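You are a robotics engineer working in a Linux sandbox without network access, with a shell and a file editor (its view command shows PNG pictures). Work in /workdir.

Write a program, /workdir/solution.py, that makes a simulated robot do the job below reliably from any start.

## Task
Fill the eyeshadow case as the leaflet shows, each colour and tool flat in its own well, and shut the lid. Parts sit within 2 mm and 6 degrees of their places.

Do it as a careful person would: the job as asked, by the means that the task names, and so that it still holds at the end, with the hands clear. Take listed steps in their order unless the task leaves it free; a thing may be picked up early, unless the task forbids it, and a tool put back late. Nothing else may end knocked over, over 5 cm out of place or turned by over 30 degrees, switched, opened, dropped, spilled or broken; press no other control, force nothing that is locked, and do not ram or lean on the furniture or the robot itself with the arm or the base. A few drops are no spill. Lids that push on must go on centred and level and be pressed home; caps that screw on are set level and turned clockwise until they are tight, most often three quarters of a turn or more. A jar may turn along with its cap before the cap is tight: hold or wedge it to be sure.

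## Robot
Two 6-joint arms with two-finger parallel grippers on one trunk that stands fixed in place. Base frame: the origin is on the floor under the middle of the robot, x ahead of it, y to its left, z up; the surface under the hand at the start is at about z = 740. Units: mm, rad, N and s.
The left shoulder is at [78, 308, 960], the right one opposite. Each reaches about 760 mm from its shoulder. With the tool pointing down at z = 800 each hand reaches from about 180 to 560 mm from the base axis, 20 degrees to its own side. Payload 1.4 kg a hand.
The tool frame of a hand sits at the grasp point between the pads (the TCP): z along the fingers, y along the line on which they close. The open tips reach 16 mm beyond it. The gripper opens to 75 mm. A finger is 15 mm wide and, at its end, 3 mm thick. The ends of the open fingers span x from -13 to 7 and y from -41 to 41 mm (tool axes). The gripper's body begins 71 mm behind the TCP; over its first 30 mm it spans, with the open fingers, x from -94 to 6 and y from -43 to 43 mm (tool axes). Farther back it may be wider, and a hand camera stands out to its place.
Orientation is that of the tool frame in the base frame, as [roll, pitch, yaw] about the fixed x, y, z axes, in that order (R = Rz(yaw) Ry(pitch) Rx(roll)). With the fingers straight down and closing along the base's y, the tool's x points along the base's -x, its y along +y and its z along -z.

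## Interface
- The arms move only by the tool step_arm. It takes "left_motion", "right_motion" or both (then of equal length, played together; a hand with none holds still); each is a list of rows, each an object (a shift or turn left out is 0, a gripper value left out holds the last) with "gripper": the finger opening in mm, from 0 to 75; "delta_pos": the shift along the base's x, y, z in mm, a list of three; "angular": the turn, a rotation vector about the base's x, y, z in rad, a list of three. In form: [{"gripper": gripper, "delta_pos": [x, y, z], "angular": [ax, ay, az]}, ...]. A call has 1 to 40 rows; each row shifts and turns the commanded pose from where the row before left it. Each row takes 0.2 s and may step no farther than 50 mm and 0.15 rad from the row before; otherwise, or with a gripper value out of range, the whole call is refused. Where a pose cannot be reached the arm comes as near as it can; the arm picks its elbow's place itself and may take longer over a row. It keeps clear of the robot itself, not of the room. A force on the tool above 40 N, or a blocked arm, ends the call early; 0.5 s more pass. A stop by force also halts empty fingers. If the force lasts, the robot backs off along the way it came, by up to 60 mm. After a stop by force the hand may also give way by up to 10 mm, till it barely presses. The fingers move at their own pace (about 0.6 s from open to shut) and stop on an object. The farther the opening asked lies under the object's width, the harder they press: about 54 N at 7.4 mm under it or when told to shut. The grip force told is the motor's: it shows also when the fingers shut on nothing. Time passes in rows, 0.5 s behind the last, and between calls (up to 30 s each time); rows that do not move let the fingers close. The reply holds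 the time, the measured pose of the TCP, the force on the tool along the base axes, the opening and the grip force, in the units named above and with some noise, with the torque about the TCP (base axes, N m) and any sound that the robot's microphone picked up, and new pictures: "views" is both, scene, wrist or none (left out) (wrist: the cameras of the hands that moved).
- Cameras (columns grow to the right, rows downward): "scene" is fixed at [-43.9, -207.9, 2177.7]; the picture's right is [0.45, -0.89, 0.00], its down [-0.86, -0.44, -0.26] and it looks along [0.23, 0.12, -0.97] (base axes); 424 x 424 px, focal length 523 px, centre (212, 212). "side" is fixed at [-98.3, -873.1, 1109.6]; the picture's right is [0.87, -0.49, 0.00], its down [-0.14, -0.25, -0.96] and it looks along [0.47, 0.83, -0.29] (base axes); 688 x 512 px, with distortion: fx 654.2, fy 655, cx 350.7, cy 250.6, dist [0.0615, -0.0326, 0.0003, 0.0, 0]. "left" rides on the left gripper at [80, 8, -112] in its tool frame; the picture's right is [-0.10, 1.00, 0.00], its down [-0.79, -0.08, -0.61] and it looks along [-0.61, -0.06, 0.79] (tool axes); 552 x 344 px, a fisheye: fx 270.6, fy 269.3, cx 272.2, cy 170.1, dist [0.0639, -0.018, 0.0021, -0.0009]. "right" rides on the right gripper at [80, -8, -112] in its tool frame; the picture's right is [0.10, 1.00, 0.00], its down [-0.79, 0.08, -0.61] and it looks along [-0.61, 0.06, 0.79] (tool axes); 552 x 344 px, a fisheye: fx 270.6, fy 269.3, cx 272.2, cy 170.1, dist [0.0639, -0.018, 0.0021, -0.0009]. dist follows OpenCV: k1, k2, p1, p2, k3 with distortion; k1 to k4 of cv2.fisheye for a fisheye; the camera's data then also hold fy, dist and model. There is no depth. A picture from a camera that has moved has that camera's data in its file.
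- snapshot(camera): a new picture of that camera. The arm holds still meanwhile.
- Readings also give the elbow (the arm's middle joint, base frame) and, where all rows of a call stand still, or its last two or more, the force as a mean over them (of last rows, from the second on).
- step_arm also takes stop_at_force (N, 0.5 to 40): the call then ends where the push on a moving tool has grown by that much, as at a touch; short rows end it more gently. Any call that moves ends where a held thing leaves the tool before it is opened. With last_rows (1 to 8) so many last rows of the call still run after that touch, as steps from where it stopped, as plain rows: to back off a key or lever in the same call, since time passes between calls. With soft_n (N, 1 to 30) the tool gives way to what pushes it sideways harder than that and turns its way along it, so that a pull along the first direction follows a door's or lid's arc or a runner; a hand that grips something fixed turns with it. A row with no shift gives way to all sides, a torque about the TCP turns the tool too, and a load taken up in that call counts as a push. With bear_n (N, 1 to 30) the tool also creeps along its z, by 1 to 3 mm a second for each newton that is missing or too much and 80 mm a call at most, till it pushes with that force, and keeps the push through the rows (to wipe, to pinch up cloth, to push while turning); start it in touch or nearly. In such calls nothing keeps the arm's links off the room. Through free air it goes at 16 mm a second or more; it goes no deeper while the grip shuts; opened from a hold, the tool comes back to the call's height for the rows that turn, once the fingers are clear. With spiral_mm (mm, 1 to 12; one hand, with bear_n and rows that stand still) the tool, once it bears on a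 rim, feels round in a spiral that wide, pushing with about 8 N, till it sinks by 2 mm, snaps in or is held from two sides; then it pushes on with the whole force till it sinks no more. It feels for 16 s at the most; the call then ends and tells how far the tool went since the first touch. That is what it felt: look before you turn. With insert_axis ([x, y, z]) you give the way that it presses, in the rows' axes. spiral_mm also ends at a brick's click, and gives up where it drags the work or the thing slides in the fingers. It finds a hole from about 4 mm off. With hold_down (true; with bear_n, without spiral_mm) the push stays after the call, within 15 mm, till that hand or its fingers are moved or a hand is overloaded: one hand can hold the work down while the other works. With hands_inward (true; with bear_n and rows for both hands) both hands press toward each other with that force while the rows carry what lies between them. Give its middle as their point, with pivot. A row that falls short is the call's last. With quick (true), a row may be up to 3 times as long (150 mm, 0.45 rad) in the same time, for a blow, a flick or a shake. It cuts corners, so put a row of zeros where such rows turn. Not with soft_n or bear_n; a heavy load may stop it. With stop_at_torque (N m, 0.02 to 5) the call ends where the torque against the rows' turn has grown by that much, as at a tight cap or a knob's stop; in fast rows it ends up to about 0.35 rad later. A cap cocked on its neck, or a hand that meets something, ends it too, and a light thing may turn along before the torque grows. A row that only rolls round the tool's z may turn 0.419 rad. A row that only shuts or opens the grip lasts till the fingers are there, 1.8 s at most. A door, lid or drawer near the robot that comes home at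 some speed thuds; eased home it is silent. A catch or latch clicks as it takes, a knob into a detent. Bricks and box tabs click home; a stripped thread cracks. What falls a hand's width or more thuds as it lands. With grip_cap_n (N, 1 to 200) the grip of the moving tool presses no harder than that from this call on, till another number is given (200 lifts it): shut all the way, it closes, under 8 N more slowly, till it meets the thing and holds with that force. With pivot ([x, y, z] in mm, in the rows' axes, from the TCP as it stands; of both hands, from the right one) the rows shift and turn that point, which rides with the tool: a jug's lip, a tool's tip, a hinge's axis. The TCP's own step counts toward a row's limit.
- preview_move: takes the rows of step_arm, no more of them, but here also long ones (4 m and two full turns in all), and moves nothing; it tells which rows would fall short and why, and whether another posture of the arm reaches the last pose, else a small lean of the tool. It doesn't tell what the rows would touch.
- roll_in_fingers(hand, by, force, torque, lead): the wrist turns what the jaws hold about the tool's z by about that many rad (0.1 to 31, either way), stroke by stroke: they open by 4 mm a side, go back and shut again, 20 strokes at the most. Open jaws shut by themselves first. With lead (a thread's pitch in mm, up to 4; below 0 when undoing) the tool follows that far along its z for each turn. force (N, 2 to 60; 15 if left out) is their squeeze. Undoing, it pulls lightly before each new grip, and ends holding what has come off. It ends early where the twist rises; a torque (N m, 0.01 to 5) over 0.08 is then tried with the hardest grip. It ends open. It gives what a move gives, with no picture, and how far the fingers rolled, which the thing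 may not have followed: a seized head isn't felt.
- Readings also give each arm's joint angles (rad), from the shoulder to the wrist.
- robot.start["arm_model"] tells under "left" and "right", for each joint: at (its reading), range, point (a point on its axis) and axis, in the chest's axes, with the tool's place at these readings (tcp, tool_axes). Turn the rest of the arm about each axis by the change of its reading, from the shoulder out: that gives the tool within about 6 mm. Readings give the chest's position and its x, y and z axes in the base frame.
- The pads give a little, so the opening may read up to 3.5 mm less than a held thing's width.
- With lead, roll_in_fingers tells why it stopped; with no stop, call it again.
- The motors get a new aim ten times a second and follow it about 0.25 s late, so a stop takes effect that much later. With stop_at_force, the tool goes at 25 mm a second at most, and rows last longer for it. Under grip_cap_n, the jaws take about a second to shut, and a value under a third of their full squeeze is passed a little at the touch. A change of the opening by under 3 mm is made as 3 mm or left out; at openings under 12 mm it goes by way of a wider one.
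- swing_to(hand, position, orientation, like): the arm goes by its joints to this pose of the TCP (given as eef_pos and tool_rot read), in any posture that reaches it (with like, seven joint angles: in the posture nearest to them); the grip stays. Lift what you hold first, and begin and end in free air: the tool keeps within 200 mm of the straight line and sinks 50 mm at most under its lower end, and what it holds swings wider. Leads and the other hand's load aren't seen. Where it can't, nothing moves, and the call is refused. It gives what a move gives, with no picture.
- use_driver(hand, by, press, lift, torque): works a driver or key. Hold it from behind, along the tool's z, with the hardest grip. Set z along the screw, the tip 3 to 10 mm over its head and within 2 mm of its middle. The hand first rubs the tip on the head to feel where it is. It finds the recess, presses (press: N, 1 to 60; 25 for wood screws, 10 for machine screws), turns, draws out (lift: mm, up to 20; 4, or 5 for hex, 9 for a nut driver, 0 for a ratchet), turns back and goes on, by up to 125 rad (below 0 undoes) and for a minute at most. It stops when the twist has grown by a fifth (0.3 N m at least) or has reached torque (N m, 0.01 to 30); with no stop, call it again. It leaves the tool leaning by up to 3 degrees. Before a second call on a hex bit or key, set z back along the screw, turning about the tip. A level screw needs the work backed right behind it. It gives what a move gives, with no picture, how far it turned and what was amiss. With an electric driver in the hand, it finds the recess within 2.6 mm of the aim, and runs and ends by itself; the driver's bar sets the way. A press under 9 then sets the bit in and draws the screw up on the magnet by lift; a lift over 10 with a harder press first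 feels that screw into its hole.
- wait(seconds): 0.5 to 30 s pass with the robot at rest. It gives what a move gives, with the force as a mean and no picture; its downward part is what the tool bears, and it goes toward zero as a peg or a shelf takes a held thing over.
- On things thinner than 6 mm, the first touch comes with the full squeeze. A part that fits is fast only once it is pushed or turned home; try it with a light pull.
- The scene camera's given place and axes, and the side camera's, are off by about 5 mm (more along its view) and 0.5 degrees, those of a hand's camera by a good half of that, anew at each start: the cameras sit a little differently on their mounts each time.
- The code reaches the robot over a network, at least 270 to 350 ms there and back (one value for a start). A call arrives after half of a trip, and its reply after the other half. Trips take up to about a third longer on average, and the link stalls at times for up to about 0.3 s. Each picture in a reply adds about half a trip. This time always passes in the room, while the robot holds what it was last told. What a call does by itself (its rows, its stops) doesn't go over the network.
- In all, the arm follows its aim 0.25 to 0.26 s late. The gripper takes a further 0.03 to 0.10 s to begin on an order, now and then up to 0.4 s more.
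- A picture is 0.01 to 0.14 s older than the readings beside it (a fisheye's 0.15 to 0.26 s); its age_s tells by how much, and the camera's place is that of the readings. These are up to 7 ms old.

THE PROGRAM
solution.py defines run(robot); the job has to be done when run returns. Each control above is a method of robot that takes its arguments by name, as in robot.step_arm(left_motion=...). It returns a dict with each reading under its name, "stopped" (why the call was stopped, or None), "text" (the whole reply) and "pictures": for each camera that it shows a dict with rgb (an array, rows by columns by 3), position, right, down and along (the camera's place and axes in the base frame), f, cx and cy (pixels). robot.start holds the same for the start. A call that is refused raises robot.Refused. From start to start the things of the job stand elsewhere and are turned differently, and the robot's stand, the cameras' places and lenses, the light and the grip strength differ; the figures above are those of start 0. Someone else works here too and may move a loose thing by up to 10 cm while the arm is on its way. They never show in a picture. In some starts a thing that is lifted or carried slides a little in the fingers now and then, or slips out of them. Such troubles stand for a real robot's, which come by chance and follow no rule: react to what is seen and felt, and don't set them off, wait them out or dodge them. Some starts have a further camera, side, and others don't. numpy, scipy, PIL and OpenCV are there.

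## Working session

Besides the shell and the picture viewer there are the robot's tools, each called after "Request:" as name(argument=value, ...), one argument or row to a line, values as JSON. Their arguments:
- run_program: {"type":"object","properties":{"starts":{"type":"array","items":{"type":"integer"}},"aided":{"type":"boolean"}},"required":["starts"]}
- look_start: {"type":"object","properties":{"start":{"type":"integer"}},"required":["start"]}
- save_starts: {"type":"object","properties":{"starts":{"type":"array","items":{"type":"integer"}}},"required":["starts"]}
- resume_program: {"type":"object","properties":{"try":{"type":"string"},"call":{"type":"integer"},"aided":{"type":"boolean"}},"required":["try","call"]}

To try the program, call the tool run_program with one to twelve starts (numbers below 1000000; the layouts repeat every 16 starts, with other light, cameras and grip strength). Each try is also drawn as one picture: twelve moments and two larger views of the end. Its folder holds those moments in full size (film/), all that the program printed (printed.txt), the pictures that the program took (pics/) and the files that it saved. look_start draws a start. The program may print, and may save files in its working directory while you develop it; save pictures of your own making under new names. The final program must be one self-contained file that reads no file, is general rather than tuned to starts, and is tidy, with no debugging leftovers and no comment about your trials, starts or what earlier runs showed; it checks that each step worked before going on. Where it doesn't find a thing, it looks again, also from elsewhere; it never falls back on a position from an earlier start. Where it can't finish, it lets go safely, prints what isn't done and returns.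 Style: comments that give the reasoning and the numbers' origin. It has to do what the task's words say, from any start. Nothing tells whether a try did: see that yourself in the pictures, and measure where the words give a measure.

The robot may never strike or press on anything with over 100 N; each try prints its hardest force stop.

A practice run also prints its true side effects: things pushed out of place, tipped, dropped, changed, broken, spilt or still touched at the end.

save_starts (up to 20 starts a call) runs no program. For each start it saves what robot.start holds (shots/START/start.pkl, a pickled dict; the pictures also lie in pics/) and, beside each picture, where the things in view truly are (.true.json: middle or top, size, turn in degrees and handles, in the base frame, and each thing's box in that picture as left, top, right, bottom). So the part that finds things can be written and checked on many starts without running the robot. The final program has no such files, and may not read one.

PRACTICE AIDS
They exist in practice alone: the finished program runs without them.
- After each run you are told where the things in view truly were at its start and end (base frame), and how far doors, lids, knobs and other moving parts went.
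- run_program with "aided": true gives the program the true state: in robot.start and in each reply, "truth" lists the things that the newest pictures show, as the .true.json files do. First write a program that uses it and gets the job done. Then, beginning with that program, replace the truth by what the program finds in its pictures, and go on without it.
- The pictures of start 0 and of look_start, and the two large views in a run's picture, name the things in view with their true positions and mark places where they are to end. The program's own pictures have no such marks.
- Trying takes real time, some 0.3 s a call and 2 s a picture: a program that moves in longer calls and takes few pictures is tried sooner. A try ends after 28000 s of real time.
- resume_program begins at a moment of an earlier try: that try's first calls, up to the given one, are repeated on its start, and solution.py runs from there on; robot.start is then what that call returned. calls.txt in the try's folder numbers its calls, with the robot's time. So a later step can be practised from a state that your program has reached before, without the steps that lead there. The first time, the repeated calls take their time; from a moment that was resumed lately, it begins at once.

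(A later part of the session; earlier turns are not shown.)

Request:
run_program(
  starts=[82,94,96,101,104,108,106,97,99,103,107,111],
  aided=true,
)

```text
start 82: the program ran to its end; ended at 1889 s after 690 calls; force stops 0; side effects: none; picture: runs/024_start82/film.png
truly, at the start (base frame, mm): white eyeshadow pan middle [603.0, 341.0, 750.0], turned 63.0 degrees; yellow eyeshadow pan middle [759.0, 239.0, 745.0], turned 172.0 degrees; orange eyeshadow pan middle [505.0, 337.0, 752.0], turned -97.0 degrees; red eyeshadow pan middle [348.0, 259.0, 756.0], turned -107.0 degrees; pink eyeshadow pan middle [520.0, 173.0, 756.0], turned 110.0 degrees; purple eyeshadow pan middle [641.0, 157.0, 756.0], turned -179.0 degrees; green eyeshadow pan middle [323.0, 167.0, 752.0], turned 165.0 degrees; teal eyeshadow pan middle [513.0, 239.0, 756.0], turned 62.0 degrees; blue eyeshadow pan middle [439.0, 329.0, 756.0], turned -113.0 degrees; grey eyeshadow pan middle [628.0, 209.0, 756.0], turned 43.0 degrees; brown eyeshadow pan middle [406.0, 270.0, 756.0], turned -134.0 degrees; black eyeshadow pan middle [459.0, 232.0, 756.0], turned -122.0 degrees; deep pearl pan middle [482.0, -278.0, 756.0], turned 173.0 degrees; deep champagne pan middle [490.0, -331.0, 756.0], turned -11.0 degrees; deep rose pan middle [407.0, -279.0, 756.0], turned 72.0 degrees; deep bronze pan middle [321.0, -23.0, 753.0], turned -180.0 degrees
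truly, at the end (base frame, mm): white eyeshadow pan middle [450.0, 96.0, 760.0], turned -14.0 degrees; yellow eyeshadow pan middle [450.0, 54.0, 760.0], turned 167.0 degrees; orange eyeshadow pan middle [450.0, 12.0, 760.0], turned 69.0 degrees; red eyeshadow pan middle [450.0, -30.0, 760.0], turned -140.0 degrees; pink eyeshadow pan middle [450.0, -72.0, 760.0], turned 81.0 degrees; purple eyeshadow pan middle [450.0, -114.0, 760.0], turned 178.0 degrees; green eyeshadow pan middle [408.0, 96.0, 760.0], turned 93.0 degrees; teal eyeshadow pan middle [407.0, 54.0, 760.0], turned 34.0 degrees; blue eyeshadow pan middle [407.0, 12.0, 760.0], turned -113.0 degrees; grey eyeshadow pan middle [407.0, -30.0, 760.0], turned 8.0 degrees; brown eyeshadow pan middle [407.0, -72.0, 760.0], turned 133.0 degrees; black eyeshadow pan middle [407.0, -114.0, 760.0], turned -162.0 degrees; deep pearl pan middle [493.0, 86.0, 760.0], turned -91.0 degrees; deep champagne pan middle [493.0, 22.0, 760.0], turned 90.0 degrees; deep rose pan middle [493.0, -41.0, 760.0], turned 90.0 degrees; deep bronze pan middle [493.0, -104.0, 760.0], turned -90.0 degrees
The case is filled and shut.

start 94: the program ran to its end; ended at 1954 s after 713 calls; force stops 0; side effects: none; picture: runs/024_start94/film.png
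truly, at the start (base frame, mm): white eyeshadow pan middle [478.0, 213.0, 756.0], turned -41.0 degrees; yellow eyeshadow pan middle [524.0, 115.0, 756.0], turned -170.0 degrees; orange eyeshadow pan middle [281.0, -79.0, 756.0], turned -18.0 degrees; red eyeshadow pan middle [270.0, 14.0, 753.0], turned 85.0 degrees; pink eyeshadow pan middle [357.0, 182.0, 756.0], turned -67.0 degrees; purple eyeshadow pan middle [504.0, 64.0, 756.0], turned -75.0 degrees; green eyeshadow pan middle [275.0, -177.0, 753.0], turned -167.0 degrees; teal eyeshadow pan middle [305.0, 240.0, 753.0], turned -177.0 degrees; blue eyeshadow pan middle [292.0, 76.0, 756.0], turned -61.0 degrees; grey eyeshadow pan middle [643.0, 167.0, 745.0], turned 29.0 degrees; brown eyeshadow pan middle [423.0, 124.0, 756.0], turned -26.0 degrees; black eyeshadow pan middle [536.0, 236.0, 752.0], turned 1.0 degrees; deep pearl pan middle [381.0, -424.0, 756.0], turned 138.0 degrees; deep champagne pan middle [269.0, -253.0, 753.0], turned 125.0 degrees; deep rose pan middle [473.0, -424.0, 756.0], turned -35.0 degrees; deep bronze pan middle [328.0, -323.0, 756.0], turned 101.0 degrees
truly, at the end (base frame, mm): white eyeshadow pan middle [401.0, -2.0, 760.0], turned -101.0 degrees; yellow eyeshadow pan middle [401.0, -44.0, 760.0], turned 97.0 degrees; orange eyeshadow pan middle [401.0, -86.0, 760.0], turned 13.0 degrees; red eyeshadow pan middle [402.0, -129.0, 760.0], turned -174.0 degrees; pink eyeshadow pan middle [402.0, -171.0, 760.0], turned -101.0 degrees; purple eyeshadow pan middle [402.0, -213.0, 760.0], turned -80.0 degrees; green eyeshadow pan middle [358.0, -3.0, 760.0], turned -169.0 degrees; teal eyeshadow pan middle [358.0, -45.0, 760.0], turned 11.0 degrees; blue eyeshadow pan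 middle [358.0, -87.0, 760.0], turned -69.0 degrees; grey eyeshadow pan middle [358.0, -128.0, 760.0], turned -34.0 degrees; brown eyeshadow pan middle [359.0, -171.0, 760.0], turned -37.0 degrees; black eyeshadow pan middle [359.0, -213.0, 760.0], turned -160.0 degrees; deep pearl pan middle [443.0, -12.0, 760.0], turned -90.0 degrees; deep champagne pan middle [444.0, -76.0, 760.0], turned 90.0 degrees; deep rose pan middle [444.0, -139.0, 760.0], turned 90.0 degrees; deep bronze pan middle [445.0, -202.0, 760.0], turned 90.0 degrees
The case is filled and shut.

start 96: the program ran to its end; ended at 1435 s after 573 calls; force stops 0; side effects: none; picture: runs/024_start96/film.png
truly, at the start (base frame, mm): white eyeshadow pan middle [409.0, 74.0, 756.0], turned -85.0 degrees; yellow eyeshadow pan middle [584.0, 82.0, 756.0], turned 83.0 degrees; orange eyeshadow pan middle [306.0, 136.0, 756.0], turned -116.0 degrees; red eyeshadow pan middle [473.0, 132.0, 756.0], turned -11.0 degrees; pink eyeshadow pan middle [459.0, 210.0, 756.0], turned -121.0 degrees; purple eyeshadow pan middle [583.0, 199.0, 756.0], turned 98.0 degrees; green eyeshadow pan middle [473.0, 74.0, 756.0], turned 26.0 degrees; teal eyeshadow pan middle [361.0, 93.0, 756.0], turned 172.0 degrees; blue eyeshadow pan middle [288.0, 212.0, 756.0], turned 119.0 degrees; grey eyeshadow pan middle [548.0, 154.0, 756.0], turned 86.0 degrees; brown eyeshadow pan middle [271.0, 28.0, 751.0], turned 13.0 degrees; black eyeshadow pan middle [409.0, 170.0, 756.0], turned -106.0 degrees; deep pearl pan middle [290.0, -457.0, 754.0], turned 44.0 degrees; deep champagne pan middle [358.0, -453.0, 755.0], turned 158.0 degrees; deep rose pan middle [351.0, -350.0, 756.0], turned 84.0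 degrees; deep bronze pan middle [447.0, -443.0, 756.0], turned -169.0 degrees
truly, at the end (base frame, mm): white eyeshadow pan middle [405.0, 3.0, 760.0], turned -139.0 degrees; yellow eyeshadow pan middle [404.0, -39.0, 760.0], turned 61.0 degrees; orange eyeshadow pan middle [403.0, -81.0, 760.0], turned -127.0 degrees; red eyeshadow pan middle [402.0, -124.0, 760.0], turned -40.0 degrees; pink eyeshadow pan middle [401.0, -166.0, 760.0], turned -161.0 degrees; purple eyeshadow pan middle [400.0, -207.0, 760.0], turned 24.0 degrees; green eyeshadow pan middle [362.0, 4.0, 760.0], turned 55.0 degrees; teal eyeshadow pan middle [361.0, -38.0, 760.0], turned 158.0 degrees; blue eyeshadow pan middle [360.0, -80.0, 760.0], turned 103.0 degrees; grey eyeshadow pan middle [359.0, -122.0, 760.0], turned 48.0 degrees; brown eyeshadow pan middle [358.0, -164.0, 760.0], turned -1.0 degrees; black eyeshadow pan middle [357.0, -206.0, 760.0], turned -125.0 degrees; deep pearl pan middle [447.0, -9.0, 760.0], turned 89.0 degrees; deep champagne pan middle [446.0, -72.0, 760.0], turned -91.0 degrees; deep rose pan middle [444.0, -135.0, 760.0], turned 89.0 degrees; deep bronze pan middle [443.0, -198.0, 760.0], turned -91.0 degrees
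The case is filled and shut.

start 101: the program ran to its end; ended at 2605 s after 906 calls; force stops 0; side effects: none; picture: runs/024_start101/film.png
truly, at the start (base frame, mm): white eyeshadow pan middle [571.0, 154.0, 756.0], turned -175.0 degrees; yellow eyeshadow pan middle [655.0, 252.0, 756.0], turned 148.0 degrees; orange eyeshadow pan middle [601.0, 286.0, 752.0], turned -72.0 degrees; red eyeshadow pan middle [531.0, 206.0, 756.0], turned 126.0 degrees; pink eyeshadow pan middle [524.0, 257.0, 756.0], turned -170.0 degrees; purple eyeshadow pan middle [639.0, 165.0, 756.0], turned 141.0 degrees; green eyeshadow pan middle [558.0, 107.0, 756.0], turned 72.0 degrees; teal eyeshadow pan middle [425.0, 244.0, 756.0], turned 3.0 degrees; blue eyeshadow pan middle [370.0, 151.0, 751.0], turned -4.0 degrees; grey eyeshadow pan middle [601.0, 229.0, 756.0], turned -30.0 degrees; brown eyeshadow pan middle [458.0, 196.0, 756.0], turned 146.0 degrees; black eyeshadow pan middle [375.0, 241.0, 753.0], turned -95.0 degrees; deep pearl pan middle [406.0, -356.0, 756.0], turned -61.0 degrees; deep champagne pan middle [524.0, -378.0, 756.0], turned -123.0 degrees; deep rose pan middle [411.0, -298.0, 756.0], turned 0.0 degrees; deep bronze pan middle [372.0, -99.0, 753.0], turned -62.0 degrees
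truly, at the end (base frame, mm): white eyeshadow pan middle [505.0, 48.0, 760.0], turned 171.0 degrees; yellow eyeshadow pan middle [505.0, 5.0, 760.0], turned 121.0 degrees; orange eyeshadow pan middle [504.0, -36.0, 760.0], turned 33.0 degrees; red eyeshadow pan middle [504.0, -78.0, 760.0], turned 77.0 degrees; pink eyeshadow pan middle [503.0, -120.0, 760.0], turned 126.0 degrees; purple eyeshadow pan middle [503.0, -162.0, 760.0], turned 172.0 degrees; green eyeshadow pan middle [462.0, 48.0, 760.0], turned 91.0 degrees; teal eyeshadow pan middle [462.0, 6.0, 760.0], turned -84.0 degrees; blue eyeshadow pan middle [461.0, -36.0, 760.0], turned -45.0 degrees; grey eyeshadow pan middle [461.0, -78.0, 760.0], turned -67.0 degrees; brown eyeshadow pan middle [460.0, -120.0, 760.0], turned -178.0 degrees; black eyeshadow pan middle [459.0, -162.0, 760.0], turned 158.0 degrees; deep pearl pan middle [548.0, 37.0, 760.0], turned -91.0 degrees; deep champagne pan middle [547.0, -27.0, 760.0], turned -91.0 degrees; deep rose pan middle [546.0, -90.0, 760.0], turned 89.0 degrees; deep bronze pan middle [546.0, -153.0, 760.0], turned -91.0 degrees
The case is filled and shut.

start 104: the program ran to its end; ended at 1488 s after 577 calls; force stops 0; side effects: none; picture: runs/024_start104/film.png
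truly, at the start (base frame, mm): white eyeshadow pan middle [404.0, 151.0, 756.0], turned -145.0 degrees; yellow eyeshadow pan middle [569.0, 172.0, 756.0], turned 66.0 degrees; orange eyeshadow pan middle [290.0, 220.0, 756.0], turned 38.0 degrees; red eyeshadow pan middle [473.0, 132.0, 756.0], turned -11.0 degrees; pink eyeshadow pan middle [343.0, 236.0, 752.0], turned -158.0 degrees; purple eyeshadow pan middle [596.0, 64.0, 756.0], turned 24.0 degrees; green eyeshadow pan middle [365.0, 56.0, 756.0], turned -83.0 degrees; teal eyeshadow pan middle [327.0, 170.0, 756.0], turned -161.0 degrees; blue eyeshadow pan middle [469.0, 217.0, 756.0], turned -18.0 degrees; grey eyeshadow pan middle [536.0, 115.0, 756.0], turned 56.0 degrees; brown eyeshadow pan middle [339.0, 116.0, 756.0], turned -81.0 degrees; black eyeshadow pan middle [270.0, -36.0, 751.0], turned -57.0 degrees; deep pearl pan middle [310.0, -384.0, 756.0], turned 114.0 degrees; deep champagne pan middle [371.0, -443.0, 756.0], turned -167.0 degrees; deep rose pan middle [340.0, -307.0, 756.0], turned -87.0 degrees; deep bronze pan middle [274.0, -143.0, 753.0], turned -90.0 degrees
truly, at the end (base frame, mm): white eyeshadow pan middle [402.0, -1.0, 760.0], turned -164.0 degrees; yellow eyeshadow pan middle [402.0, -44.0, 760.0], turned -37.0 degrees; orange eyeshadow pan middle [402.0, -85.0, 760.0], turned 32.0 degrees; red eyeshadow pan middle [402.0, -128.0, 760.0], turned -41.0 degrees; pink eyeshadow pan middle [401.0, -170.0, 760.0], turned 152.0 degrees; purple eyeshadow pan middle [402.0, -212.0, 760.0], turned 20.0 degrees; green eyeshadow pan middle [359.0, -1.0, 760.0], turned -75.0 degrees; teal eyeshadow pan middle [359.0, -44.0, 760.0], turned 175.0 degrees; blue eyeshadow pan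 middle [359.0, -86.0, 760.0], turned -61.0 degrees; grey eyeshadow pan middle [359.0, -128.0, 760.0], turned 147.0 degrees; brown eyeshadow pan middle [358.0, -170.0, 760.0], turned -106.0 degrees; black eyeshadow pan middle [358.0, -212.0, 760.0], turned -41.0 degrees; deep pearl pan middle [445.0, -12.0, 760.0], turned -90.0 degrees; deep champagne pan middle [444.0, -75.0, 760.0], turned -90.0 degrees; deep rose pan middle [445.0, -139.0, 760.0], turned -90.0 degrees; deep bronze pan middle [444.0, -202.0, 760.0], turned -90.0 degrees
The case is filled and shut.

start 108: the program ran to its end; ended at 1602 s after 597 calls; force stops 0; side effects: none; picture: runs/024_start108/film.png
truly, at the start (base frame, mm): white eyeshadow pan middle [402.0, 188.0, 756.0], turned 113.0 degrees; yellow eyeshadow pan middle [528.0, 218.0, 756.0], turned 9.0 degrees; orange eyeshadow pan middle [452.0, 185.0, 756.0], turned 34.0 degrees; red eyeshadow pan middle [355.0, 250.0, 756.0], turned 63.0 degrees; pink eyeshadow pan middle [351.0, 193.0, 756.0], turned -135.0 degrees; purple eyeshadow pan middle [537.0, 124.0, 756.0], turned 137.0 degrees; green eyeshadow pan middle [473.0, 124.0, 756.0], turned 26.0 degrees; teal eyeshadow pan middle [283.0, 198.0, 756.0], turned -172.0 degrees; blue eyeshadow pan middle [450.0, 289.0, 751.0], turned -129.0 degrees; grey eyeshadow pan middle [594.0, 193.0, 756.0], turned 14.0 degrees; brown eyeshadow pan middle [304.0, 114.0, 756.0], turned -86.0 degrees; black eyeshadow pan middle [365.0, 110.0, 756.0], turned -100.0 degrees; deep pearl pan middle [480.0, -393.0, 756.0], turned 4.0 degrees; deep champagne pan middle [438.0, -254.0, 756.0], turned -105.0 degrees; deep rose pan middle [319.0, -403.0, 756.0], turned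 -115.0 degrees; deep bronze pan middle [385.0, -407.0, 754.0], turned 76.0 degrees
truly, at the end (base frame, mm): white eyeshadow pan middle [402.0, 47.0, 760.0], turned 94.0 degrees; yellow eyeshadow pan middle [401.0, 5.0, 760.0], turned 21.0 degrees; orange eyeshadow pan middle [402.0, -37.0, 760.0], turned 145.0 degrees; red eyeshadow pan middle [401.0, -79.0, 760.0], turned 24.0 degrees; pink eyeshadow pan middle [402.0, -121.0, 760.0], turned -167.0 degrees; purple eyeshadow pan middle [401.0, -163.0, 760.0], turned 118.0 degrees; green eyeshadow pan middle [358.0, 47.0, 760.0], turned 7.0 degrees; teal eyeshadow pan middle [358.0, 5.0, 760.0], turned -178.0 degrees; blue eyeshadow pan middle [359.0, -37.0, 760.0], turned -62.0 degrees; grey eyeshadow pan middle [358.0, -78.0, 760.0], turned -27.0 degrees; brown eyeshadow pan middle [358.0, -121.0, 760.0], turned -88.0 degrees; black eyeshadow pan middle [359.0, -163.0, 760.0], turned -126.0 degrees; deep pearl pan middle [444.0, 37.0, 760.0], turned 90.0 degrees; deep champagne pan middle [444.0, -26.0, 760.0], turned -90.0 degrees; deep rose pan middle [444.0, -89.0, 760.0], turned 90.0 degrees; deep bronze pan middle [444.0, -153.0, 760.0], turned -90.0 degrees
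The case is filled and shut.

start 106: the program ran to its end; ended at 2458 s after 902 calls; force stops 0; side effects: none; picture: runs/024_start106/film.png
truly, at the start (base frame, mm): white eyeshadow pan middle [374.0, 237.0, 751.0], turned 88.0 degrees; yellow eyeshadow pan middle [691.0, 83.0, 756.0], turned -31.0 degrees; orange eyeshadow pan middle [370.0, 61.0, 753.0], turned -93.0 degrees; red eyeshadow pan middle [533.0, 239.0, 751.0], turned 92.0 degrees; pink eyeshadow pan middle [370.0, 189.0, 754.0], turned -90.0 degrees; purple eyeshadow pan middle [746.0, 201.0, 745.0], turned -125.0 degrees; green eyeshadow pan middle [510.0, 124.0, 756.0], turned -103.0 degrees; teal eyeshadow pan middle [562.0, 95.0, 756.0], turned 41.0 degrees; blue eyeshadow pan middle [460.0, 114.0, 756.0], turned 95.0 degrees; grey eyeshadow pan middle [620.0, 95.0, 756.0], turned -91.0 degrees; brown eyeshadow pan middle [453.0, 241.0, 750.0], turned 104.0 degrees; black eyeshadow pan middle [353.0, 111.0, 744.0], turned 82.0 degrees; deep pearl pan middle [464.0, -513.0, 744.0], turned 0.0 degrees; deep champagne pan middle [580.0, -432.0, 756.0], turned 168.0 degrees; deep rose pan middle [389.0, -381.0, 756.0], turned -101.0 degrees; deep bronze pan middle [517.0, -329.0, 756.0], turned 16.0 degrees
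truly, at the end (base frame, mm): white eyeshadow pan middle [502.0, -4.0, 760.0], turned 101.0 degrees; yellow eyeshadow pan middle [503.0, -46.0, 760.0], turned -49.0 degrees; orange eyeshadow pan middle [503.0, -88.0, 760.0], turned 94.0 degrees; red eyeshadow pan middle [503.0, -130.0, 760.0], turned 20.0 degrees; pink eyeshadow pan middle [503.0, -172.0, 760.0], turned 91.0 degrees; purple eyeshadow pan middle [760.0, 202.0, 745.0], turned -109.0 degrees; green eyeshadow pan middle [460.0, -4.0, 760.0], turned -119.0 degrees; teal eyeshadow pan middle [460.0, -46.0, 760.0], turned 66.0 degrees; blue eyeshadow pan middle [460.0, -88.0, 760.0], turned 77.0 degrees; grey eyeshadow pan middle [460.0, -130.0, 760.0], turned -128.0 degrees; brown eyeshadow pan middle [460.0, -172.0, 760.0], turned -53.0 degrees; black eyeshadow pan middle [460.0, -214.0, 760.0], turned 67.0 degrees; deep pearl pan middle [546.0, -14.0, 760.0], turned 90.0 degrees; deep champagne pan middle [546.0, -77.0, 760.0], turned -90.0 degrees; deep rose pan middle [546.0, -140.0, 760.0], turned -90.0 degrees; deep bronze pan middle [546.0, -204.0, 760.0], turned 90.0 degrees
no hand can take the purple
no hand can take the purple
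no hand can take the purple
Not done: the lid stays open, since these are not in their wells: purple

start 97: the program ran to its end; ended at 2020 s after 751 calls; force stops 0; side effects: none; picture: runs/024_start97/film.png
truly, at the start (base frame, mm): white eyeshadow pan middle [409.0, 74.0, 756.0], turned -85.0 degrees; yellow eyeshadow pan middle [537.0, 190.0, 756.0], turned 63.0 degrees; orange eyeshadow pan middle [412.0, 239.0, 751.0], turned -77.0 degrees; red eyeshadow pan middle [473.0, 132.0, 756.0], turned -11.0 degrees; pink eyeshadow pan middle [585.0, 236.0, 752.0], turned -179.0 degrees; purple eyeshadow pan middle [700.0, 131.0, 745.0], turned 60.0 degrees; green eyeshadow pan middle [473.0, 74.0, 756.0], turned 26.0 degrees; teal eyeshadow pan middle [293.0, 79.0, 756.0], turned 80.0 degrees; blue eyeshadow pan middle [338.0, 240.0, 751.0], turned 105.0 degrees; grey eyeshadow pan middle [589.0, 52.0, 756.0], turned -122.0 degrees; brown eyeshadow pan middle [363.0, 194.0, 756.0], turned -105.0 degrees; black eyeshadow pan middle [290.0, 128.0, 756.0], turned 22.0 degrees; deep pearl pan middle [424.0, -288.0, 756.0], turned -67.0 degrees; deep champagne pan middle [415.0, -456.0, 752.0], turned -177.0 degrees; deep rose pan middle [421.0, -364.0, 756.0], turned -177.0 degrees; deep bronze pan middle [269.0, -287.0, 754.0], turned 91.0 degrees
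truly, at the end (base frame, mm): white eyeshadow pan middle [401.0, -2.0, 760.0], turned -109.0 degrees; yellow eyeshadow pan middle [401.0, -44.0, 760.0], turned 105.0 degrees; orange eyeshadow pan middle [401.0, -86.0, 760.0], turned 148.0 degrees; red eyeshadow pan middle [401.0, -128.0, 760.0], turned -40.0 degrees; pink eyeshadow pan middle [401.0, -170.0, 760.0], turned 12.0 degrees; purple eyeshadow pan middle [401.0, -212.0, 760.0], turned -62.0 degrees; green eyeshadow pan middle [357.0, -2.0, 760.0], turned 30.0 degrees; teal eyeshadow pan middle [358.0, -44.0, 760.0], turned 74.0 degrees; blue eyeshadow pan middle [358.0, -86.0, 760.0], turned -20.0 degrees; grey eyeshadow pan middle [358.0, -128.0, 760.0], turned -113.0 degrees; brown eyeshadow pan middle [358.0, -170.0, 760.0], turned -143.0 degrees; black eyeshadow pan middle [358.0, -212.0, 760.0], turned -76.0 degrees; deep pearl pan middle [444.0, -12.0, 760.0], turned -90.0 degrees; deep champagne pan middle [444.0, -76.0, 760.0], turned -90.0 degrees; deep rose pan middle [444.0, -139.0, 760.0], turned -90.0 degrees; deep bronze pan middle [445.0, -202.0, 760.0], turned 90.0 degrees
The case is filled and shut.

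start 99: the program ran to its end; ended at 1611 s after 604 calls; force stops 0; side effects: none; picture: runs/024_start99/film.png
truly, at the start (base frame, mm): white eyeshadow pan middle [225.0, 60.0, 753.0], turned 155.0 degrees; yellow eyeshadow pan middle [622.0, 207.0, 745.0], turned -6.0 degrees; orange eyeshadow pan middle [239.0, 178.0, 756.0], turned -39.0 degrees; red eyeshadow pan middle [444.0, 171.0, 756.0], turned -94.0 degrees; pink eyeshadow pan middle [338.0, 183.0, 756.0], turned 20.0 degrees; purple eyeshadow pan middle [484.0, 247.0, 756.0], turned -126.0 degrees; green eyeshadow pan middle [429.0, 236.0, 756.0], turned 46.0 degrees; teal eyeshadow pan middle [421.0, 104.0, 756.0], turned -91.0 degrees; blue eyeshadow pan middle [378.0, 290.0, 753.0], turned 4.0 degrees; grey eyeshadow pan middle [557.0, 249.0, 756.0], turned 128.0 degrees; brown eyeshadow pan middle [303.0, 261.0, 756.0], turned -176.0 degrees; black eyeshadow pan middle [225.0, 288.0, 751.0], turned 6.0 degrees; deep pearl pan middle [255.0, -371.0, 756.0], turned -165.0 degrees; deep champagne pan middle [349.0, -395.0, 756.0], turned 80.0 degrees; deep rose pan middle [238.0, -243.0, 756.0], turned -131.0 degrees; deep bronze pan middle [220.0, -98.0, 753.0], turned -129.0 degrees
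truly, at the end (base frame, mm): white eyeshadow pan middle [352.0, 47.0, 760.0], turned -146.0 degrees; yellow eyeshadow pan middle [351.0, 5.0, 760.0], turned -57.0 degrees; orange eyeshadow pan middle [351.0, -37.0, 760.0], turned -55.0 degrees; red eyeshadow pan middle [351.0, -80.0, 760.0], turned -127.0 degrees; pink eyeshadow pan middle [351.0, -121.0, 760.0], turned -13.0 degrees; purple eyeshadow pan middle [351.0, -163.0, 760.0], turned -175.0 degrees; green eyeshadow pan middle [309.0, 47.0, 760.0], turned 12.0 degrees; teal eyeshadow pan middle [308.0, 5.0, 760.0], turned -62.0 degrees; blue eyeshadow pan middle [309.0, -37.0, 760.0], turned -49.0 degrees; grey eyeshadow pan middle [308.0, -79.0, 760.0], turned 123.0 degrees; brown eyeshadow pan middle [308.0, -121.0, 760.0], turned 135.0 degrees; black eyeshadow pan middle [308.0, -163.0, 760.0], turned 83.0 degrees; deep pearl pan middle [394.0, 36.0, 760.0], turned -90.0 degrees; deep champagne pan middle [394.0, -27.0, 760.0], turned 90.0 degrees; deep rose pan middle [394.0, -90.0, 760.0], turned -90.0 degrees; deep bronze pan middle [394.0, -153.0, 760.0], turned -90.0 degrees
The case is filled and shut.

start 103: the program ran to its end; ended at 2033 s after 775 calls; force stops 0; side effects: none; picture: runs/024_start103/film.png
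truly, at the start (base frame, mm): white eyeshadow pan middle [296.0, 100.0, 756.0], turned -65.0 degrees; yellow eyeshadow pan middle [525.0, 125.0, 756.0], turned -137.0 degrees; orange eyeshadow pan middle [272.0, 52.0, 751.0], turned -68.0 degrees; red eyeshadow pan middle [398.0, 77.0, 756.0], turned 138.0 degrees; pink eyeshadow pan middle [274.0, -2.0, 752.0], turned 105.0 degrees; purple eyeshadow pan middle [537.0, 200.0, 756.0], turned -144.0 degrees; green eyeshadow pan middle [473.0, 74.0, 756.0], turned 26.0 degrees; teal eyeshadow pan middle [275.0, 162.0, 753.0], turned 127.0 degrees; blue eyeshadow pan middle [473.0, 190.0, 756.0], turned -48.0 degrees; grey eyeshadow pan middle [593.0, 119.0, 756.0], turned 29.0 degrees; brown eyeshadow pan middle [294.0, 237.0, 752.0], turned 153.0 degrees; black eyeshadow pan middle [370.0, 225.0, 756.0], turned -150.0 degrees; deep pearl pan middle [340.0, -340.0, 756.0], turned -80.0 degrees; deep champagne pan middle [322.0, -416.0, 756.0], turned -105.0 degrees; deep rose pan middle [274.0, -97.0, 754.0], turned 104.0 degrees; deep bronze pan middle [401.0, -290.0, 756.0], turned -56.0 degrees
truly, at the end (base frame, mm): white eyeshadow pan middle [401.0, -2.0, 760.0], turned -51.0 degrees; yellow eyeshadow pan middle [401.0, -44.0, 760.0], turned -122.0 degrees; orange eyeshadow pan middle [401.0, -86.0, 760.0], turned -22.0 degrees; red eyeshadow pan middle [401.0, -128.0, 760.0], turned 119.0 degrees; pink eyeshadow pan middle [401.0, -170.0, 760.0], turned 72.0 degrees; purple eyeshadow pan middle [402.0, -212.0, 760.0], turned -142.0 degrees; green eyeshadow pan middle [358.0, -2.0, 760.0], turned 29.0 degrees; teal eyeshadow pan middle [358.0, -44.0, 760.0], turned 64.0 degrees; blue eyeshadow pan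 middle [358.0, -86.0, 760.0], turned -92.0 degrees; grey eyeshadow pan middle [358.0, -128.0, 760.0], turned -66.0 degrees; brown eyeshadow pan middle [359.0, -170.0, 760.0], turned 144.0 degrees; black eyeshadow pan middle [358.0, -212.0, 760.0], turned 142.0 degrees; deep pearl pan middle [444.0, -12.0, 760.0], turned -90.0 degrees; deep champagne pan middle [444.0, -75.0, 760.0], turned -90.0 degrees; deep rose pan middle [444.0, -138.0, 760.0], turned -90.0 degrees; deep bronze pan middle [444.0, -202.0, 760.0], turned -90.0 degrees
The case is filled and shut.

start 107: the program ran to its end; ended at 2231 s after 801 calls; force stops 0; side effects: none; picture: runs/024_start107/film.png
truly, at the start (base frame, mm): white eyeshadow pan middle [334.0, 369.0, 756.0], turned 76.0 degrees; yellow eyeshadow pan middle [619.0, 269.0, 756.0], turned 5.0 degrees; orange eyeshadow pan middle [354.0, 305.0, 756.0], turned -107.0 degrees; red eyeshadow pan middle [433.0, 387.0, 752.0], turned 164.0 degrees; pink eyeshadow pan middle [407.0, 284.0, 756.0], turned -121.0 degrees; purple eyeshadow pan middle [642.0, 207.0, 756.0], turned 6.0 degrees; green eyeshadow pan middle [523.0, 224.0, 756.0], turned 26.0 degrees; teal eyeshadow pan middle [380.0, 359.0, 756.0], turned 1.0 degrees; blue eyeshadow pan middle [456.0, 226.0, 756.0], turned 70.0 degrees; grey eyeshadow pan middle [735.0, 278.0, 745.0], turned -124.0 degrees; brown eyeshadow pan middle [360.0, 212.0, 756.0], turned -137.0 degrees; black eyeshadow pan middle [456.0, 332.0, 756.0], turned 47.0 degrees; deep pearl pan middle [543.0, -288.0, 756.0], turned -142.0 degrees; deep champagne pan middle [357.0, -255.0, 756.0], turned -39.0 degrees; deep rose pan middle [360.0, -175.0, 756.0], turned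 143.0 degrees; deep bronze pan middle [438.0, -248.0, 756.0], turned 159.0 degrees
truly, at the end (base frame, mm): white eyeshadow pan middle [456.0, 159.0, 760.0], turned 40.0 degrees; yellow eyeshadow pan middle [452.0, 117.0, 760.0], turned 3.0 degrees; orange eyeshadow pan middle [450.0, 75.0, 760.0], turned -119.0 degrees; red eyeshadow pan middle [448.0, 33.0, 760.0], turned 43.0 degrees; pink eyeshadow pan middle [445.0, -9.0, 760.0], turned -159.0 degrees; purple eyeshadow pan middle [442.0, -50.0, 760.0], turned -57.0 degrees; green eyeshadow pan middle [413.0, 162.0, 760.0], turned 9.0 degrees; teal eyeshadow pan middle [410.0, 120.0, 760.0], turned -39.0 degrees; blue eyeshadow pan middle [407.0, 78.0, 760.0], turned 27.0 degrees; grey eyeshadow pan middle [404.0, 36.0, 760.0], turned -163.0 degrees; brown eyeshadow pan middle [402.0, -6.0, 760.0], turned -175.0 degrees; black eyeshadow pan middle [399.0, -48.0, 760.0], turned -6.0 degrees; deep pearl pan middle [498.0, 146.0, 760.0], turned -94.0 degrees; deep champagne pan middle [494.0, 83.0, 760.0], turned 86.0 degrees; deep rose pan middle [490.0, 19.0, 760.0], turned 86.0 degrees; deep bronze pan middle [485.0, -43.0, 760.0], turned -94.0 degrees
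The case is filled and shut.

start 111: the program ran to its end; ended at 1614 s after 625 calls; force stops 0; side effects: none; picture: runs/024_start111/film.png
truly, at the start (base frame, mm): white eyeshadow pan middle [285.0, 167.0, 756.0], turned 96.0 degrees; yellow eyeshadow pan middle [557.0, 214.0, 756.0], turned 57.0 degrees; orange eyeshadow pan middle [222.0, -80.0, 751.0], turned -106.0 degrees; red eyeshadow pan middle [254.0, 260.0, 756.0], turned -90.0 degrees; pink eyeshadow pan middle [406.0, 230.0, 756.0], turned -141.0 degrees; purple eyeshadow pan middle [506.0, 189.0, 756.0], turned -30.0 degrees; green eyeshadow pan middle [345.0, 289.0, 751.0], turned 88.0 degrees; teal eyeshadow pan middle [337.0, 181.0, 756.0], turned -175.0 degrees; blue eyeshadow pan middle [490.0, 289.0, 751.0], turned -112.0 degrees; grey eyeshadow pan middle [540.0, 139.0, 756.0], turned -159.0 degrees; brown eyeshadow pan middle [240.0, 102.0, 756.0], turned -1.0 degrees; black eyeshadow pan middle [234.0, 151.0, 756.0], turned -112.0 degrees; deep pearl pan middle [226.0, -307.0, 755.0], turned -64.0 degrees; deep champagne pan middle [360.0, -270.0, 756.0], turned -4.0 degrees; deep rose pan middle [243.0, -236.0, 756.0], turned 97.0 degrees; deep bronze pan middle [381.0, -406.0, 753.0], turned 172.0 degrees
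truly, at the end (base frame, mm): white eyeshadow pan middle [351.0, 47.0, 760.0], turned 85.0 degrees; yellow eyeshadow pan middle [351.0, 5.0, 760.0], turned 11.0 degrees; orange eyeshadow pan middle [351.0, -37.0, 760.0], turned -112.0 degrees; red eyeshadow pan middle [351.0, -79.0, 760.0], turned 154.0 degrees; pink eyeshadow pan middle [351.0, -121.0, 760.0], turned 175.0 degrees; purple eyeshadow pan middle [351.0, -163.0, 760.0], turned -76.0 degrees; green eyeshadow pan middle [309.0, 47.0, 760.0], turned -32.0 degrees; teal eyeshadow pan middle [308.0, 5.0, 760.0], turned 158.0 degrees; blue eyeshadow pan middle [308.0, -36.0, 760.0], turned -154.0 degrees; grey eyeshadow pan middle [308.0, -78.0, 760.0], turned 142.0 degrees; brown eyeshadow pan middle [308.0, -121.0, 760.0], turned 77.0 degrees; black eyeshadow pan middle [308.0, -163.0, 760.0], turned -62.0 degrees; deep pearl pan middle [394.0, 37.0, 760.0], turned 90.0 degrees; deep champagne pan middle [394.0, -27.0, 760.0], turned 90.0 degrees; deep rose pan middle [394.0, -90.0, 760.0], turned 89.0 degrees; deep bronze pan middle [394.0, -153.0, 760.0], turned 90.0 degrees
The case is filled and shut.
```

```bash
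cd /workdir
python3 dev/an.py 024 106 101 107 103| cut -c1-260; grep -n "purple" runs/024_start106/log.txt | grep -v note | head -20; grep -A3 " shove " runs/024_start106/log.txt | cut -c1-250 | head -60
```

```text
appli  107sn |57rtrrCEsd??
brush  67sn |77rtrrrrCEsd??
penci  56sn |100rtrrrCEsdd??
pearl  50sn |124rtrrCEssdd?
champ  44sn |146rtrrCEsd?
rose  42sn |164rtrrCEsd?
bronz  107sn |185r*r*rCPn |201rtrrCEsddd?
white  62sn |228ltrrCEsdd?
grey  51sn |248ltrrrCEsdd?
yello  202sn |270lltrrrrrn |281ll*trrrrrn |293l*l*tbrCPn |309ltrrrCEsdd?
orang  273sn |341l*l*brCPn |356ltrrCEsdd?-n |397??rrCEsddd?
red  62sn |420ltrrrCEsddd?
pink  129sn |444ltrrrCEssssd?-n |475rrC(NH)n |485?
purpl  477sn |488lltrrCEssssdsdEsssssdEsssssPsn |528rtrtn |539rtrrrrrn |553rtrtn |564rtrrrrCEssssdd??-n |602rrC(NH)n |613rrCEssddd?
green  204sn |636ltrrrCEsd??-n |666lrCEssssdddsdEsdddssssddd?
teal  45sn |710ltrrCEsd?
blue  60sn |735ltrrCEsd?
brown  131sn |753ltrrCEsdd??-n |782??rrrrCEsdd?
black  192sn |809l*l*rCPn |824rtrrrrCEsdd??-n |857??rrCEsddd?
899 2577 swept [ 13.35 -14.78   4.98] (2.80 -4.20 2.00)
904 2598 pressed 8.37 True (-1.00 -0.30 10.80)
906 2605 END cpu 412.29
??????????????????????
appli  121sn |59rtrrrCEsd??
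brush  64sn |83rrnrtrrCEsd??
penci  55sn |108rtrrCEsddd??
pearl  53sn |135rtrrCEsdd?
champ  41sn |156rtrrCEsd?
rose  161sn |178r*r*rrrrrn |191l*l*rrrrrCPn |211ltrrrrrCEssdd?
bronz  49sn |236rtrrrCEsd?
white  63sn |261ltrrCEsd??
grey  118sn |281ltbrrC(NH)n |292ltbrrC(STOPPED)(LOST)n |307ltrrrrCEsddd?
yello  242sn |332ltrrCEsddd???-n |375lrC(NH)n |394lrCEsd?
orang  90sn |413l*l*rrCPn |428ltrrCEsdd?
red  47sn |449ltrrCEsdd?
pink  143sn |471l*l*rCPn |486rtrrrrrn |500rtrrrrCEsdd?
purpl  139sn |526ltrrrC(NH)n |538ltrr(STOPPED)C(NH)n |549ltrrrC(NH)n |560ltrrCEsdd?
green  41sn |581ltrrCEsd?
teal  97sn |601l*l*rCPn |618ltrrCEsdd?
blue  45sn |638ltrrCEsdd?
brown  90sn |663l*l*rCPn |677ltrrCEsd?
black  120sn |696ltrrCEsdd???-n |726rrCEsdd?
768 2005 swept [ 19.12 -13.29   9.  ] (1.60 -3.50 1.80)
773 2026 pressed 6.50 True (-2.60 -0.90 18.50)
775 2033 END cpu 304.52
???????????????????????
appli  109sn |57rtrrrCEsd??
brush  72sn |78rrnrtrrrCEsd??
penci  45sn |107rtrrCEsd??
pearl  59sn |127rtrrCEsssddd?
champ  47sn |153rtrrCEsd?
rose  50sn |171rtrrrCEssdd?
bronz  79sn |198rtrrrCEsdddsddd?
white  200sn |266l*l*rCPn |280ltrrCEsdd?
grey  115sn |306l*l*tbrCPn |324rtrrCEsdd?
yello  177sn |354l*l*Sn |365l*l*tbrCPn |381ltrrCEsdd?
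orang  261sn |452l*l*nl*l*rCPn |470rtrrrCEsdd?
red  115sn |498l*l*rCPn |512rtrrrrrCEsdd?
pink  103sn |541l*l*rCPn |555rtrrCEssd?
purpl FAILED 139sn |578X*X*Sn |587X*X*Sn |594X*X*Sn |600X*X*Sn |609X*X*
green  47sn |611ltrrCEsdd?
teal  53sn |631ltrrrCEsddd?
blue  45sn |655ltrrrCEsd?
brown  100sn |677l*l*rCPn |691rtrrCEssdd?
black  191sn |729Ml*l*btbbrCPn |748l*l*brrCPn |763rtrrCEsdd?
purpl FAILED 57s?????????????????????n |808X*X*
bronz  159s????(CHECK)???????????????????n |843rrCEsdddsssddd?
purpl FAILED 32sn |879X*X*
902 2458 END cpu 384.75
?????????????????????
appli  203sn |57rrnrtrrrrCEssssdddsPsn |95rtrrrCEsd??
brush  80sn |123rtrrCEsdsd??
penci  160sn |147rrnrtrrrrrn |163rtrrrrCEssssdddsdEsssssddd??
pearl  169sn |219r*r*trrCPn |241ltrrrrCEsdd??
champ  203sn |313rtrrCEssdd?
rose  57sn |335rtrrrrCEss?
bronz  44sn |359rtrrCEsd?
white  55sn |380ltrrCEsd?
grey  249sn |399l*l*Sn |413l*l*tbrCPn |455lt(gone)rrrCEsdd?
yello  43sn |477ltrrCEsd?
orang  48sn |496ltrrCEsdd?
red  96sn |518l*l*rCPn |534ltrrrCEsdd?
pink  48sn |556ltrrCEsdd?
purpl  85sn |576lltrrrrrCEsdd?
green  51sn |600ltrrrCEsdd?
teal  47sn |623ltrrrCEsd?
blue  50sn |643ltrrrCEsdd?
brown  227sn |664ltrrrCEsd??-n |702l*l*(gone)n |709lrrC(NH)n |722lrrCEsdd?
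black  46sn |742ltrrrCEsd?
794 2202 swept [15.97 14.29  5.94] (2.90 3.10 1.20)
799 2224 pressed 7.48 True (-2.00 1.30 12.00)
801 2231 END cpu 346.59
???????????????????????
582:578 1588 found purple [253.66 315.43 -10.66] [ 0. -0.  1.] -19.60 True 2.11
583:578 1588 plan purple inf None False
584:578 1588 plan purple inf None False
591:587 1627 found purple [255.93 312.91 -10.6 ] [ 0. -0.  1.] -19.60 True 2.33
592:587 1627 plan purple inf None False
593:587 1627 plan purple inf None False
598:594 1652 found purple [251.02 314.5  -10.63] [-0. -0.  1.] -19.60 True 1.70
599:594 1652 plan purple inf None False
600:594 1652 plan purple inf None False
605:600 1683 found purple [253.23 313.18 -10.61] [ 0. -0.  1.] -19.60 True 2.32
606:600 1683 plan purple inf None False
607:600 1683 plan purple inf None False
613:609 1716 found purple [268.4  317.7  -10.66] [ 0. -0.  1.] -19.60 True 1.83
614:609 1716 plan purple inf None False
615:609 1716 plan purple inf None False
616:609 1716 FAILED purple no hand can take the purple
875:808 2209 found purple [266.35 316.29 -10.62] [ 0. -0.  1.] -19.60 True 1.63
876:808 2209 plan purple inf None False
877:808 2209 plan purple inf None False
878:808 2209 FAILED purple no hand can take the purple
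354 956 shove -2.05 [199.82 195.8    1.39] [220.71 183.13   5.34] [147.74 207.7    5.34] [ 0.74 -0.25 -0.63] [-0.6   0.2  -0.78] 8.92
356 985   settle [ 0.9  -3.46 -3.13] [ -5.8  -16.7   21.93  -3.88  -3.42   4.3 ] [  3.  15.  -1. -20.   7.   8.] [ 0.  1. -1. -1.  0.  0.]
357 990 shoved [-0.28 -3.57 -3.13] [ 3.07 -2.03  1.03]
360 1002 note ((teal 72 206 1 0 4.4) (yellow 147 212 1 0 3.3))
--
578 1588 shove 12.80 [253.66 315.43 -10.66] [261.36 308.57  -7.07] [250.47 310.11  -7.07] [ 0.79 -0.11 -0.6 ] [-0.6   0.08 -0.8 ] 2.43
580 1607   settle [ 3.86 -0.16 -1.24] [ -0.69 -36.74  51.95   8.7   -0.23  -4.62] [ 3.  7. -3. 34.  9.  2.] [ 0.  1. -1.  0.  0.  0.]
581 1610 shoved [ 3.79 -0.73 -1.24] [25.93 -3.75 72.57]
584 1619 not still [ 2.61 -0.39  3.73]
--
587 1627 shove 17.15 [255.93 312.91 -10.6 ] [267.   317.83  -7.5 ] [256.11 319.4   -7.5 ] [ 0.81 -0.12 -0.57] [ 0.57 -0.08  0.82] 2.25
589 1640   settle [ 3.28 -2.75  2.03] [ -4.5  -37.62  72.83 -19.28  -4.48   0.42] [ 3.  0. 32. -2.  7.  6.] [ 0.  1. -1.  1.  0.  0.]
590 1642 shoved [ 2.88 -3.16  2.03] [19.29 -5.65 60.98]
594 1652 note ((purple 251 314 -11 0 1.7))
--
594 1652 shove 15.36 [251.02 314.5  -10.63] [258.71 307.63  -7.07] [252.77 308.48  -7.07] [ 0.79 -0.11 -0.6 ] [-0.6   0.09 -0.8 ] 4.89
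596 1669   settle [ 2.35 -3.17  2.81] [-5.36 -4.24 10.72  6.59 -2.97  0.96] [  3.  25. -11.   9.   8.   7.] [ 0.  1. -1.  0.  0.  0.]
597 1672 shoved [ 1.85 -3.49  2.81] [ 5.64 -2.49 16.35]
600 1683 note ((purple 253 313 -11 0 2.3))
--
600 1683 shove 14.68 [253.23 313.18 -10.61] [262.54 317.6   -7.07] [251.66 319.18  -7.07] [ 0.79 -0.11 -0.6 ] [ 0.6  -0.09  0.8 ] 2.62
602 1699   settle [ -5.01  -2.21 -18.07] [ -6.18 -88.   134.77 -84.55 -10.99   3.61] [  2. -50.  85. -63.   1.   8.] [ 0.  1. -1.  0.  0.  0.]
603 1702 shoved [ -5.27  -1.52 -18.07] [26.72 -5.58 73.61]
607 1711 note ()
```

```bash
cd /workdir; for d in runs/0{13,16,18,19}_start*; do s=${d##*start}; if [ $((s%16)) = 10 ]; then echo == $d; grep -h "calibrated left\|station" $d/log.txt | cut -c1-220; grep -A14 "found purple" $d/log.txt | grep -v "note\|not still" | cut -c1-220 | head -24; fi; done; echo; grep -h "calibrated left\|station" runs/024_start106/log.txt; sed -n 582,616p runs/024_start106/log.txt | grep -v note | cut -c1-200
```

```text
== runs/016_start42
3 6 station [488.  -96.  759.6] -0.01 ([280.  52.   0.] 0.03) 0.89
22 54 calibrated left 0.90 [ 18.43 -23.67  -1.2   -0.1    0.49  -0.9   -6.79  -1.6    8.12   0.25  -0.84  -0.6   -0.38  -0.68  -4.73  -0.09  -0.34   0.05]
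== runs/019_start90
3 6 station [ 484.  -112.   759.6] 0.00 ([284.  48.   0.] 0.02) 0.95
22 54 calibrated left 0.89 [22.71 -7.6  -2.32 -1.25  0.73 -1.05 -6.88 -1.5   8.43  0.35 -0.93 -0.6  -0.55  0.87 -0.72  0.14 -0.14 -0.59]
581 1576 found purple [252.47 315.   -10.6 ] [-0.  0.  1.] -19.60 True 2.03
581 1576 plan purple inf None False
581 1576 shove 12.74 [252.47 315.   -10.6 ] [260.17 308.15  -7.07] [249.28 309.68  -7.07] [ 0.79 -0.11 -0.6 ] [-0.6   0.08 -0.8 ] 3.04
583 1593   settle [ 3.58 -2.39 -4.83] [ -4.36 -52.01  72.45   0.33  -3.18  -1.48] [  4. -12.  26.  22.   7.   5.] [ 0.  1. -1.  0.  0.  0.]
584 1596 shoved [ 3.19 -2.89 -4.83] [23.07 -3.43 61.91]
587 1608 found purple [250.81 314.03 -10.61] [ 0. -0.  1.] -19.60 True 2.45
587 1608 plan purple inf None False
587 1608 shove 13.56 [250.81 314.03 -10.61] [260.11 318.48  -7.07] [254.17 319.32  -7.07] [ 0.79 -0.11 -0.6 ] [ 0.6  -0.08  0.8 ] 4.51
589 1623   settle [ 1.39 -2.07  2.92] [-3.37  0.17  5.24  3.22 -2.98 -3.41] [  5.  31. -19.   9.   7.   4.] [ 0.  1. -1.  0.  0.  0.]
590 1626 shoved [ 1.1  -2.23  2.92] [ 4.49 -1.39 15.25]
596 1639 found purple [242.68 317.8  -10.6 ] [-0. -0.  1.] -19.60 True 2.03
596 1639 plan purple inf None False
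596 1639 shove -3.46 [242.68 317.8  -10.6 ] [242.53 292.52  -4.99] [227.26 378.16  -4.99] [ 0.79 -0.11 -0.6 ] [0.59 0.4  0.7 ] 5.53
598 1652   settle [-0.58 -0.37 -3.82] [ -0.3  -14.56  19.59 -10.84   0.36  -5.17] [ 3. 16. -0. -3.  8.  5.] [ 0.  1. -1.  0.  0.  0.]
599 1658 shoved [-0.64 -0.26 -3.82] [ 0.98 -4.93 -3.33]
612 1693 found purple [258.41 366.4  -10.61] [ 0. -0.  1.] -19.60 True 2.48
612 1693 plan purple inf None False
612 1693 shove -5.84 [258.41 366.4  -10.61] [274.84 358.1   -8.16] [199.01 363.18  -8.16] [ 0.85 -0.06 -0.53] [-0.53  0.04 -0.85] 3.37
615 1716   settle [ 1.84 -2.93 -0.39] [ -5.01 -25.29  46.94 -15.61  -3.71   1.96] [ 5.  9.  6. -0.  8.  7.] [ 0.  1. -1.  1.  0.  0.]
616 1720 shoved [ 1.61 -3.07 -0.39] [ 6.17 -2.01 22.2 ]
623 1738 found purple [181.57 370.05 -10.64] [ 0. -0.  1.] -19.60 True 3.26
623 1738 plan purple 13.17 (left (0 50) 4.31) False
623 1738 shove -0.74 [181.57 370.05 -10.64] [198.93 357.43  -4.23] [174.65 369.25  -4.23] [ 0.69 -0.05 -0.72] [-0.67  0.33 -0.67] 39.76
625 1758   settle [ 3.62 -2.08  0.65] [-4.23 -7.68  8.75 14.85 -2.57  1.38] [  5.  18.  -4. -10.   8.   7.] [ 0.  1. -0. -1.  0.  0.]

3 6 station [ 490.  -106.   759.6] -0.01 ([280.  46.   0.] 0.03) 0.89
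22 53 calibrated left 0.90 [ 16.75 -13.56  -1.6   -0.05   0.79  -1.09  -6.82  -1.53   8.03   0.18  -0.9   -0.54   3.34   0.43  -2.35  -0.23   0.02   0.08]
578 1588 found purple [253.66 315.43 -10.66] [ 0. -0.  1.] -19.60 True 2.11
578 1588 plan purple inf None False
578 1588 plan purple inf None False
578 1588 shove 12.80 [253.66 315.43 -10.66] [261.36 308.57  -7.07] [250.47 310.11  -7.07] [ 0.79 -0.11 -0.6 ] [-0.6   0.08 -0.8 ] 2.43
580 1607   settle [ 3.86 -0.16 -1.24] [ -0.69 -36.74  51.95   8.7   -0.23  -4.62] [ 3.  7. -3. 34.  9.  2.] [ 0.  1. -1.  0.  0.  0.]
581 1610 shoved [ 3.79 -0.73 -1.24] [25.93 -3.75 72.57]
584 1619 not still [ 2.61 -0.39  3.73]
587 1627 found purple [255.93 312.91 -10.6 ] [ 0. -0.  1.] -19.60 True 2.33
587 1627 plan purple inf None False
587 1627 plan purple inf None False
587 1627 shove 17.15 [255.93 312.91 -10.6 ] [267.   317.83  -7.5 ] [256.11 319.4   -7.5 ] [ 0.81 -0.12 -0.57] [ 0.57 -0.08  0.82] 2.25
589 1640   settle [ 3.28 -2.75  2.03] [ -4.5  -37.62  72.83 -19.28  -4.48   0.42] [ 3.  0. 32. -2.  7.  6.] [ 0.  1. -1.  1.  0.  0.]
590 1642 shoved [ 2.88 -3.16  2.03] [19.29 -5.65 60.98]
594 1652 found purple [251.02 314.5  -10.63] [-0. -0.  1.] -19.60 True 1.70
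594 1652 plan purple inf None False
594 1652 plan purple inf None False
594 1652 shove 15.36 [251.02 314.5  -10.63] [258.71 307.63  -7.07] [252.77 308.48  -7.07] [ 0.79 -0.11 -0.6 ] [-0.6   0.09 -0.8 ] 4.89
596 1669   settle [ 2.35 -3.17  2.81] [-5.36 -4.24 10.72  6.59 -2.97  0.96] [  3.  25. -11.   9.   8.   7.] [ 0.  1. -1.  0.  0.  0.]
597 1672 shoved [ 1.85 -3.49  2.81] [ 5.64 -2.49 16.35]
600 1683 found purple [253.23 313.18 -10.61] [ 0. -0.  1.] -19.60 True 2.32
600 1683 plan purple inf None False
600 1683 plan purple inf None False
600 1683 shove 14.68 [253.23 313.18 -10.61] [262.54 317.6   -7.07] [251.66 319.18  -7.07] [ 0.79 -0.11 -0.6 ] [ 0.6  -0.09  0.8 ] 2.62
602 1699   settle [ -5.01  -2.21 -18.07] [ -6.18 -88.   134.77 -84.55 -10.99   3.61] [  2. -50.  85. -63.   1.   8.] [ 0.  1. -1.  0.  0.  0.]
603 1702 shoved [ -5.27  -1.52 -18.07] [26.72 -5.58 73.61]
609 1716 found purple [268.4  317.7  -10.66] [ 0. -0.  1.] -19.60 True 1.83
609 1716 plan purple inf None False
609 1716 plan purple inf None False
609 1716 FAILED purple no hand can take the purple
```

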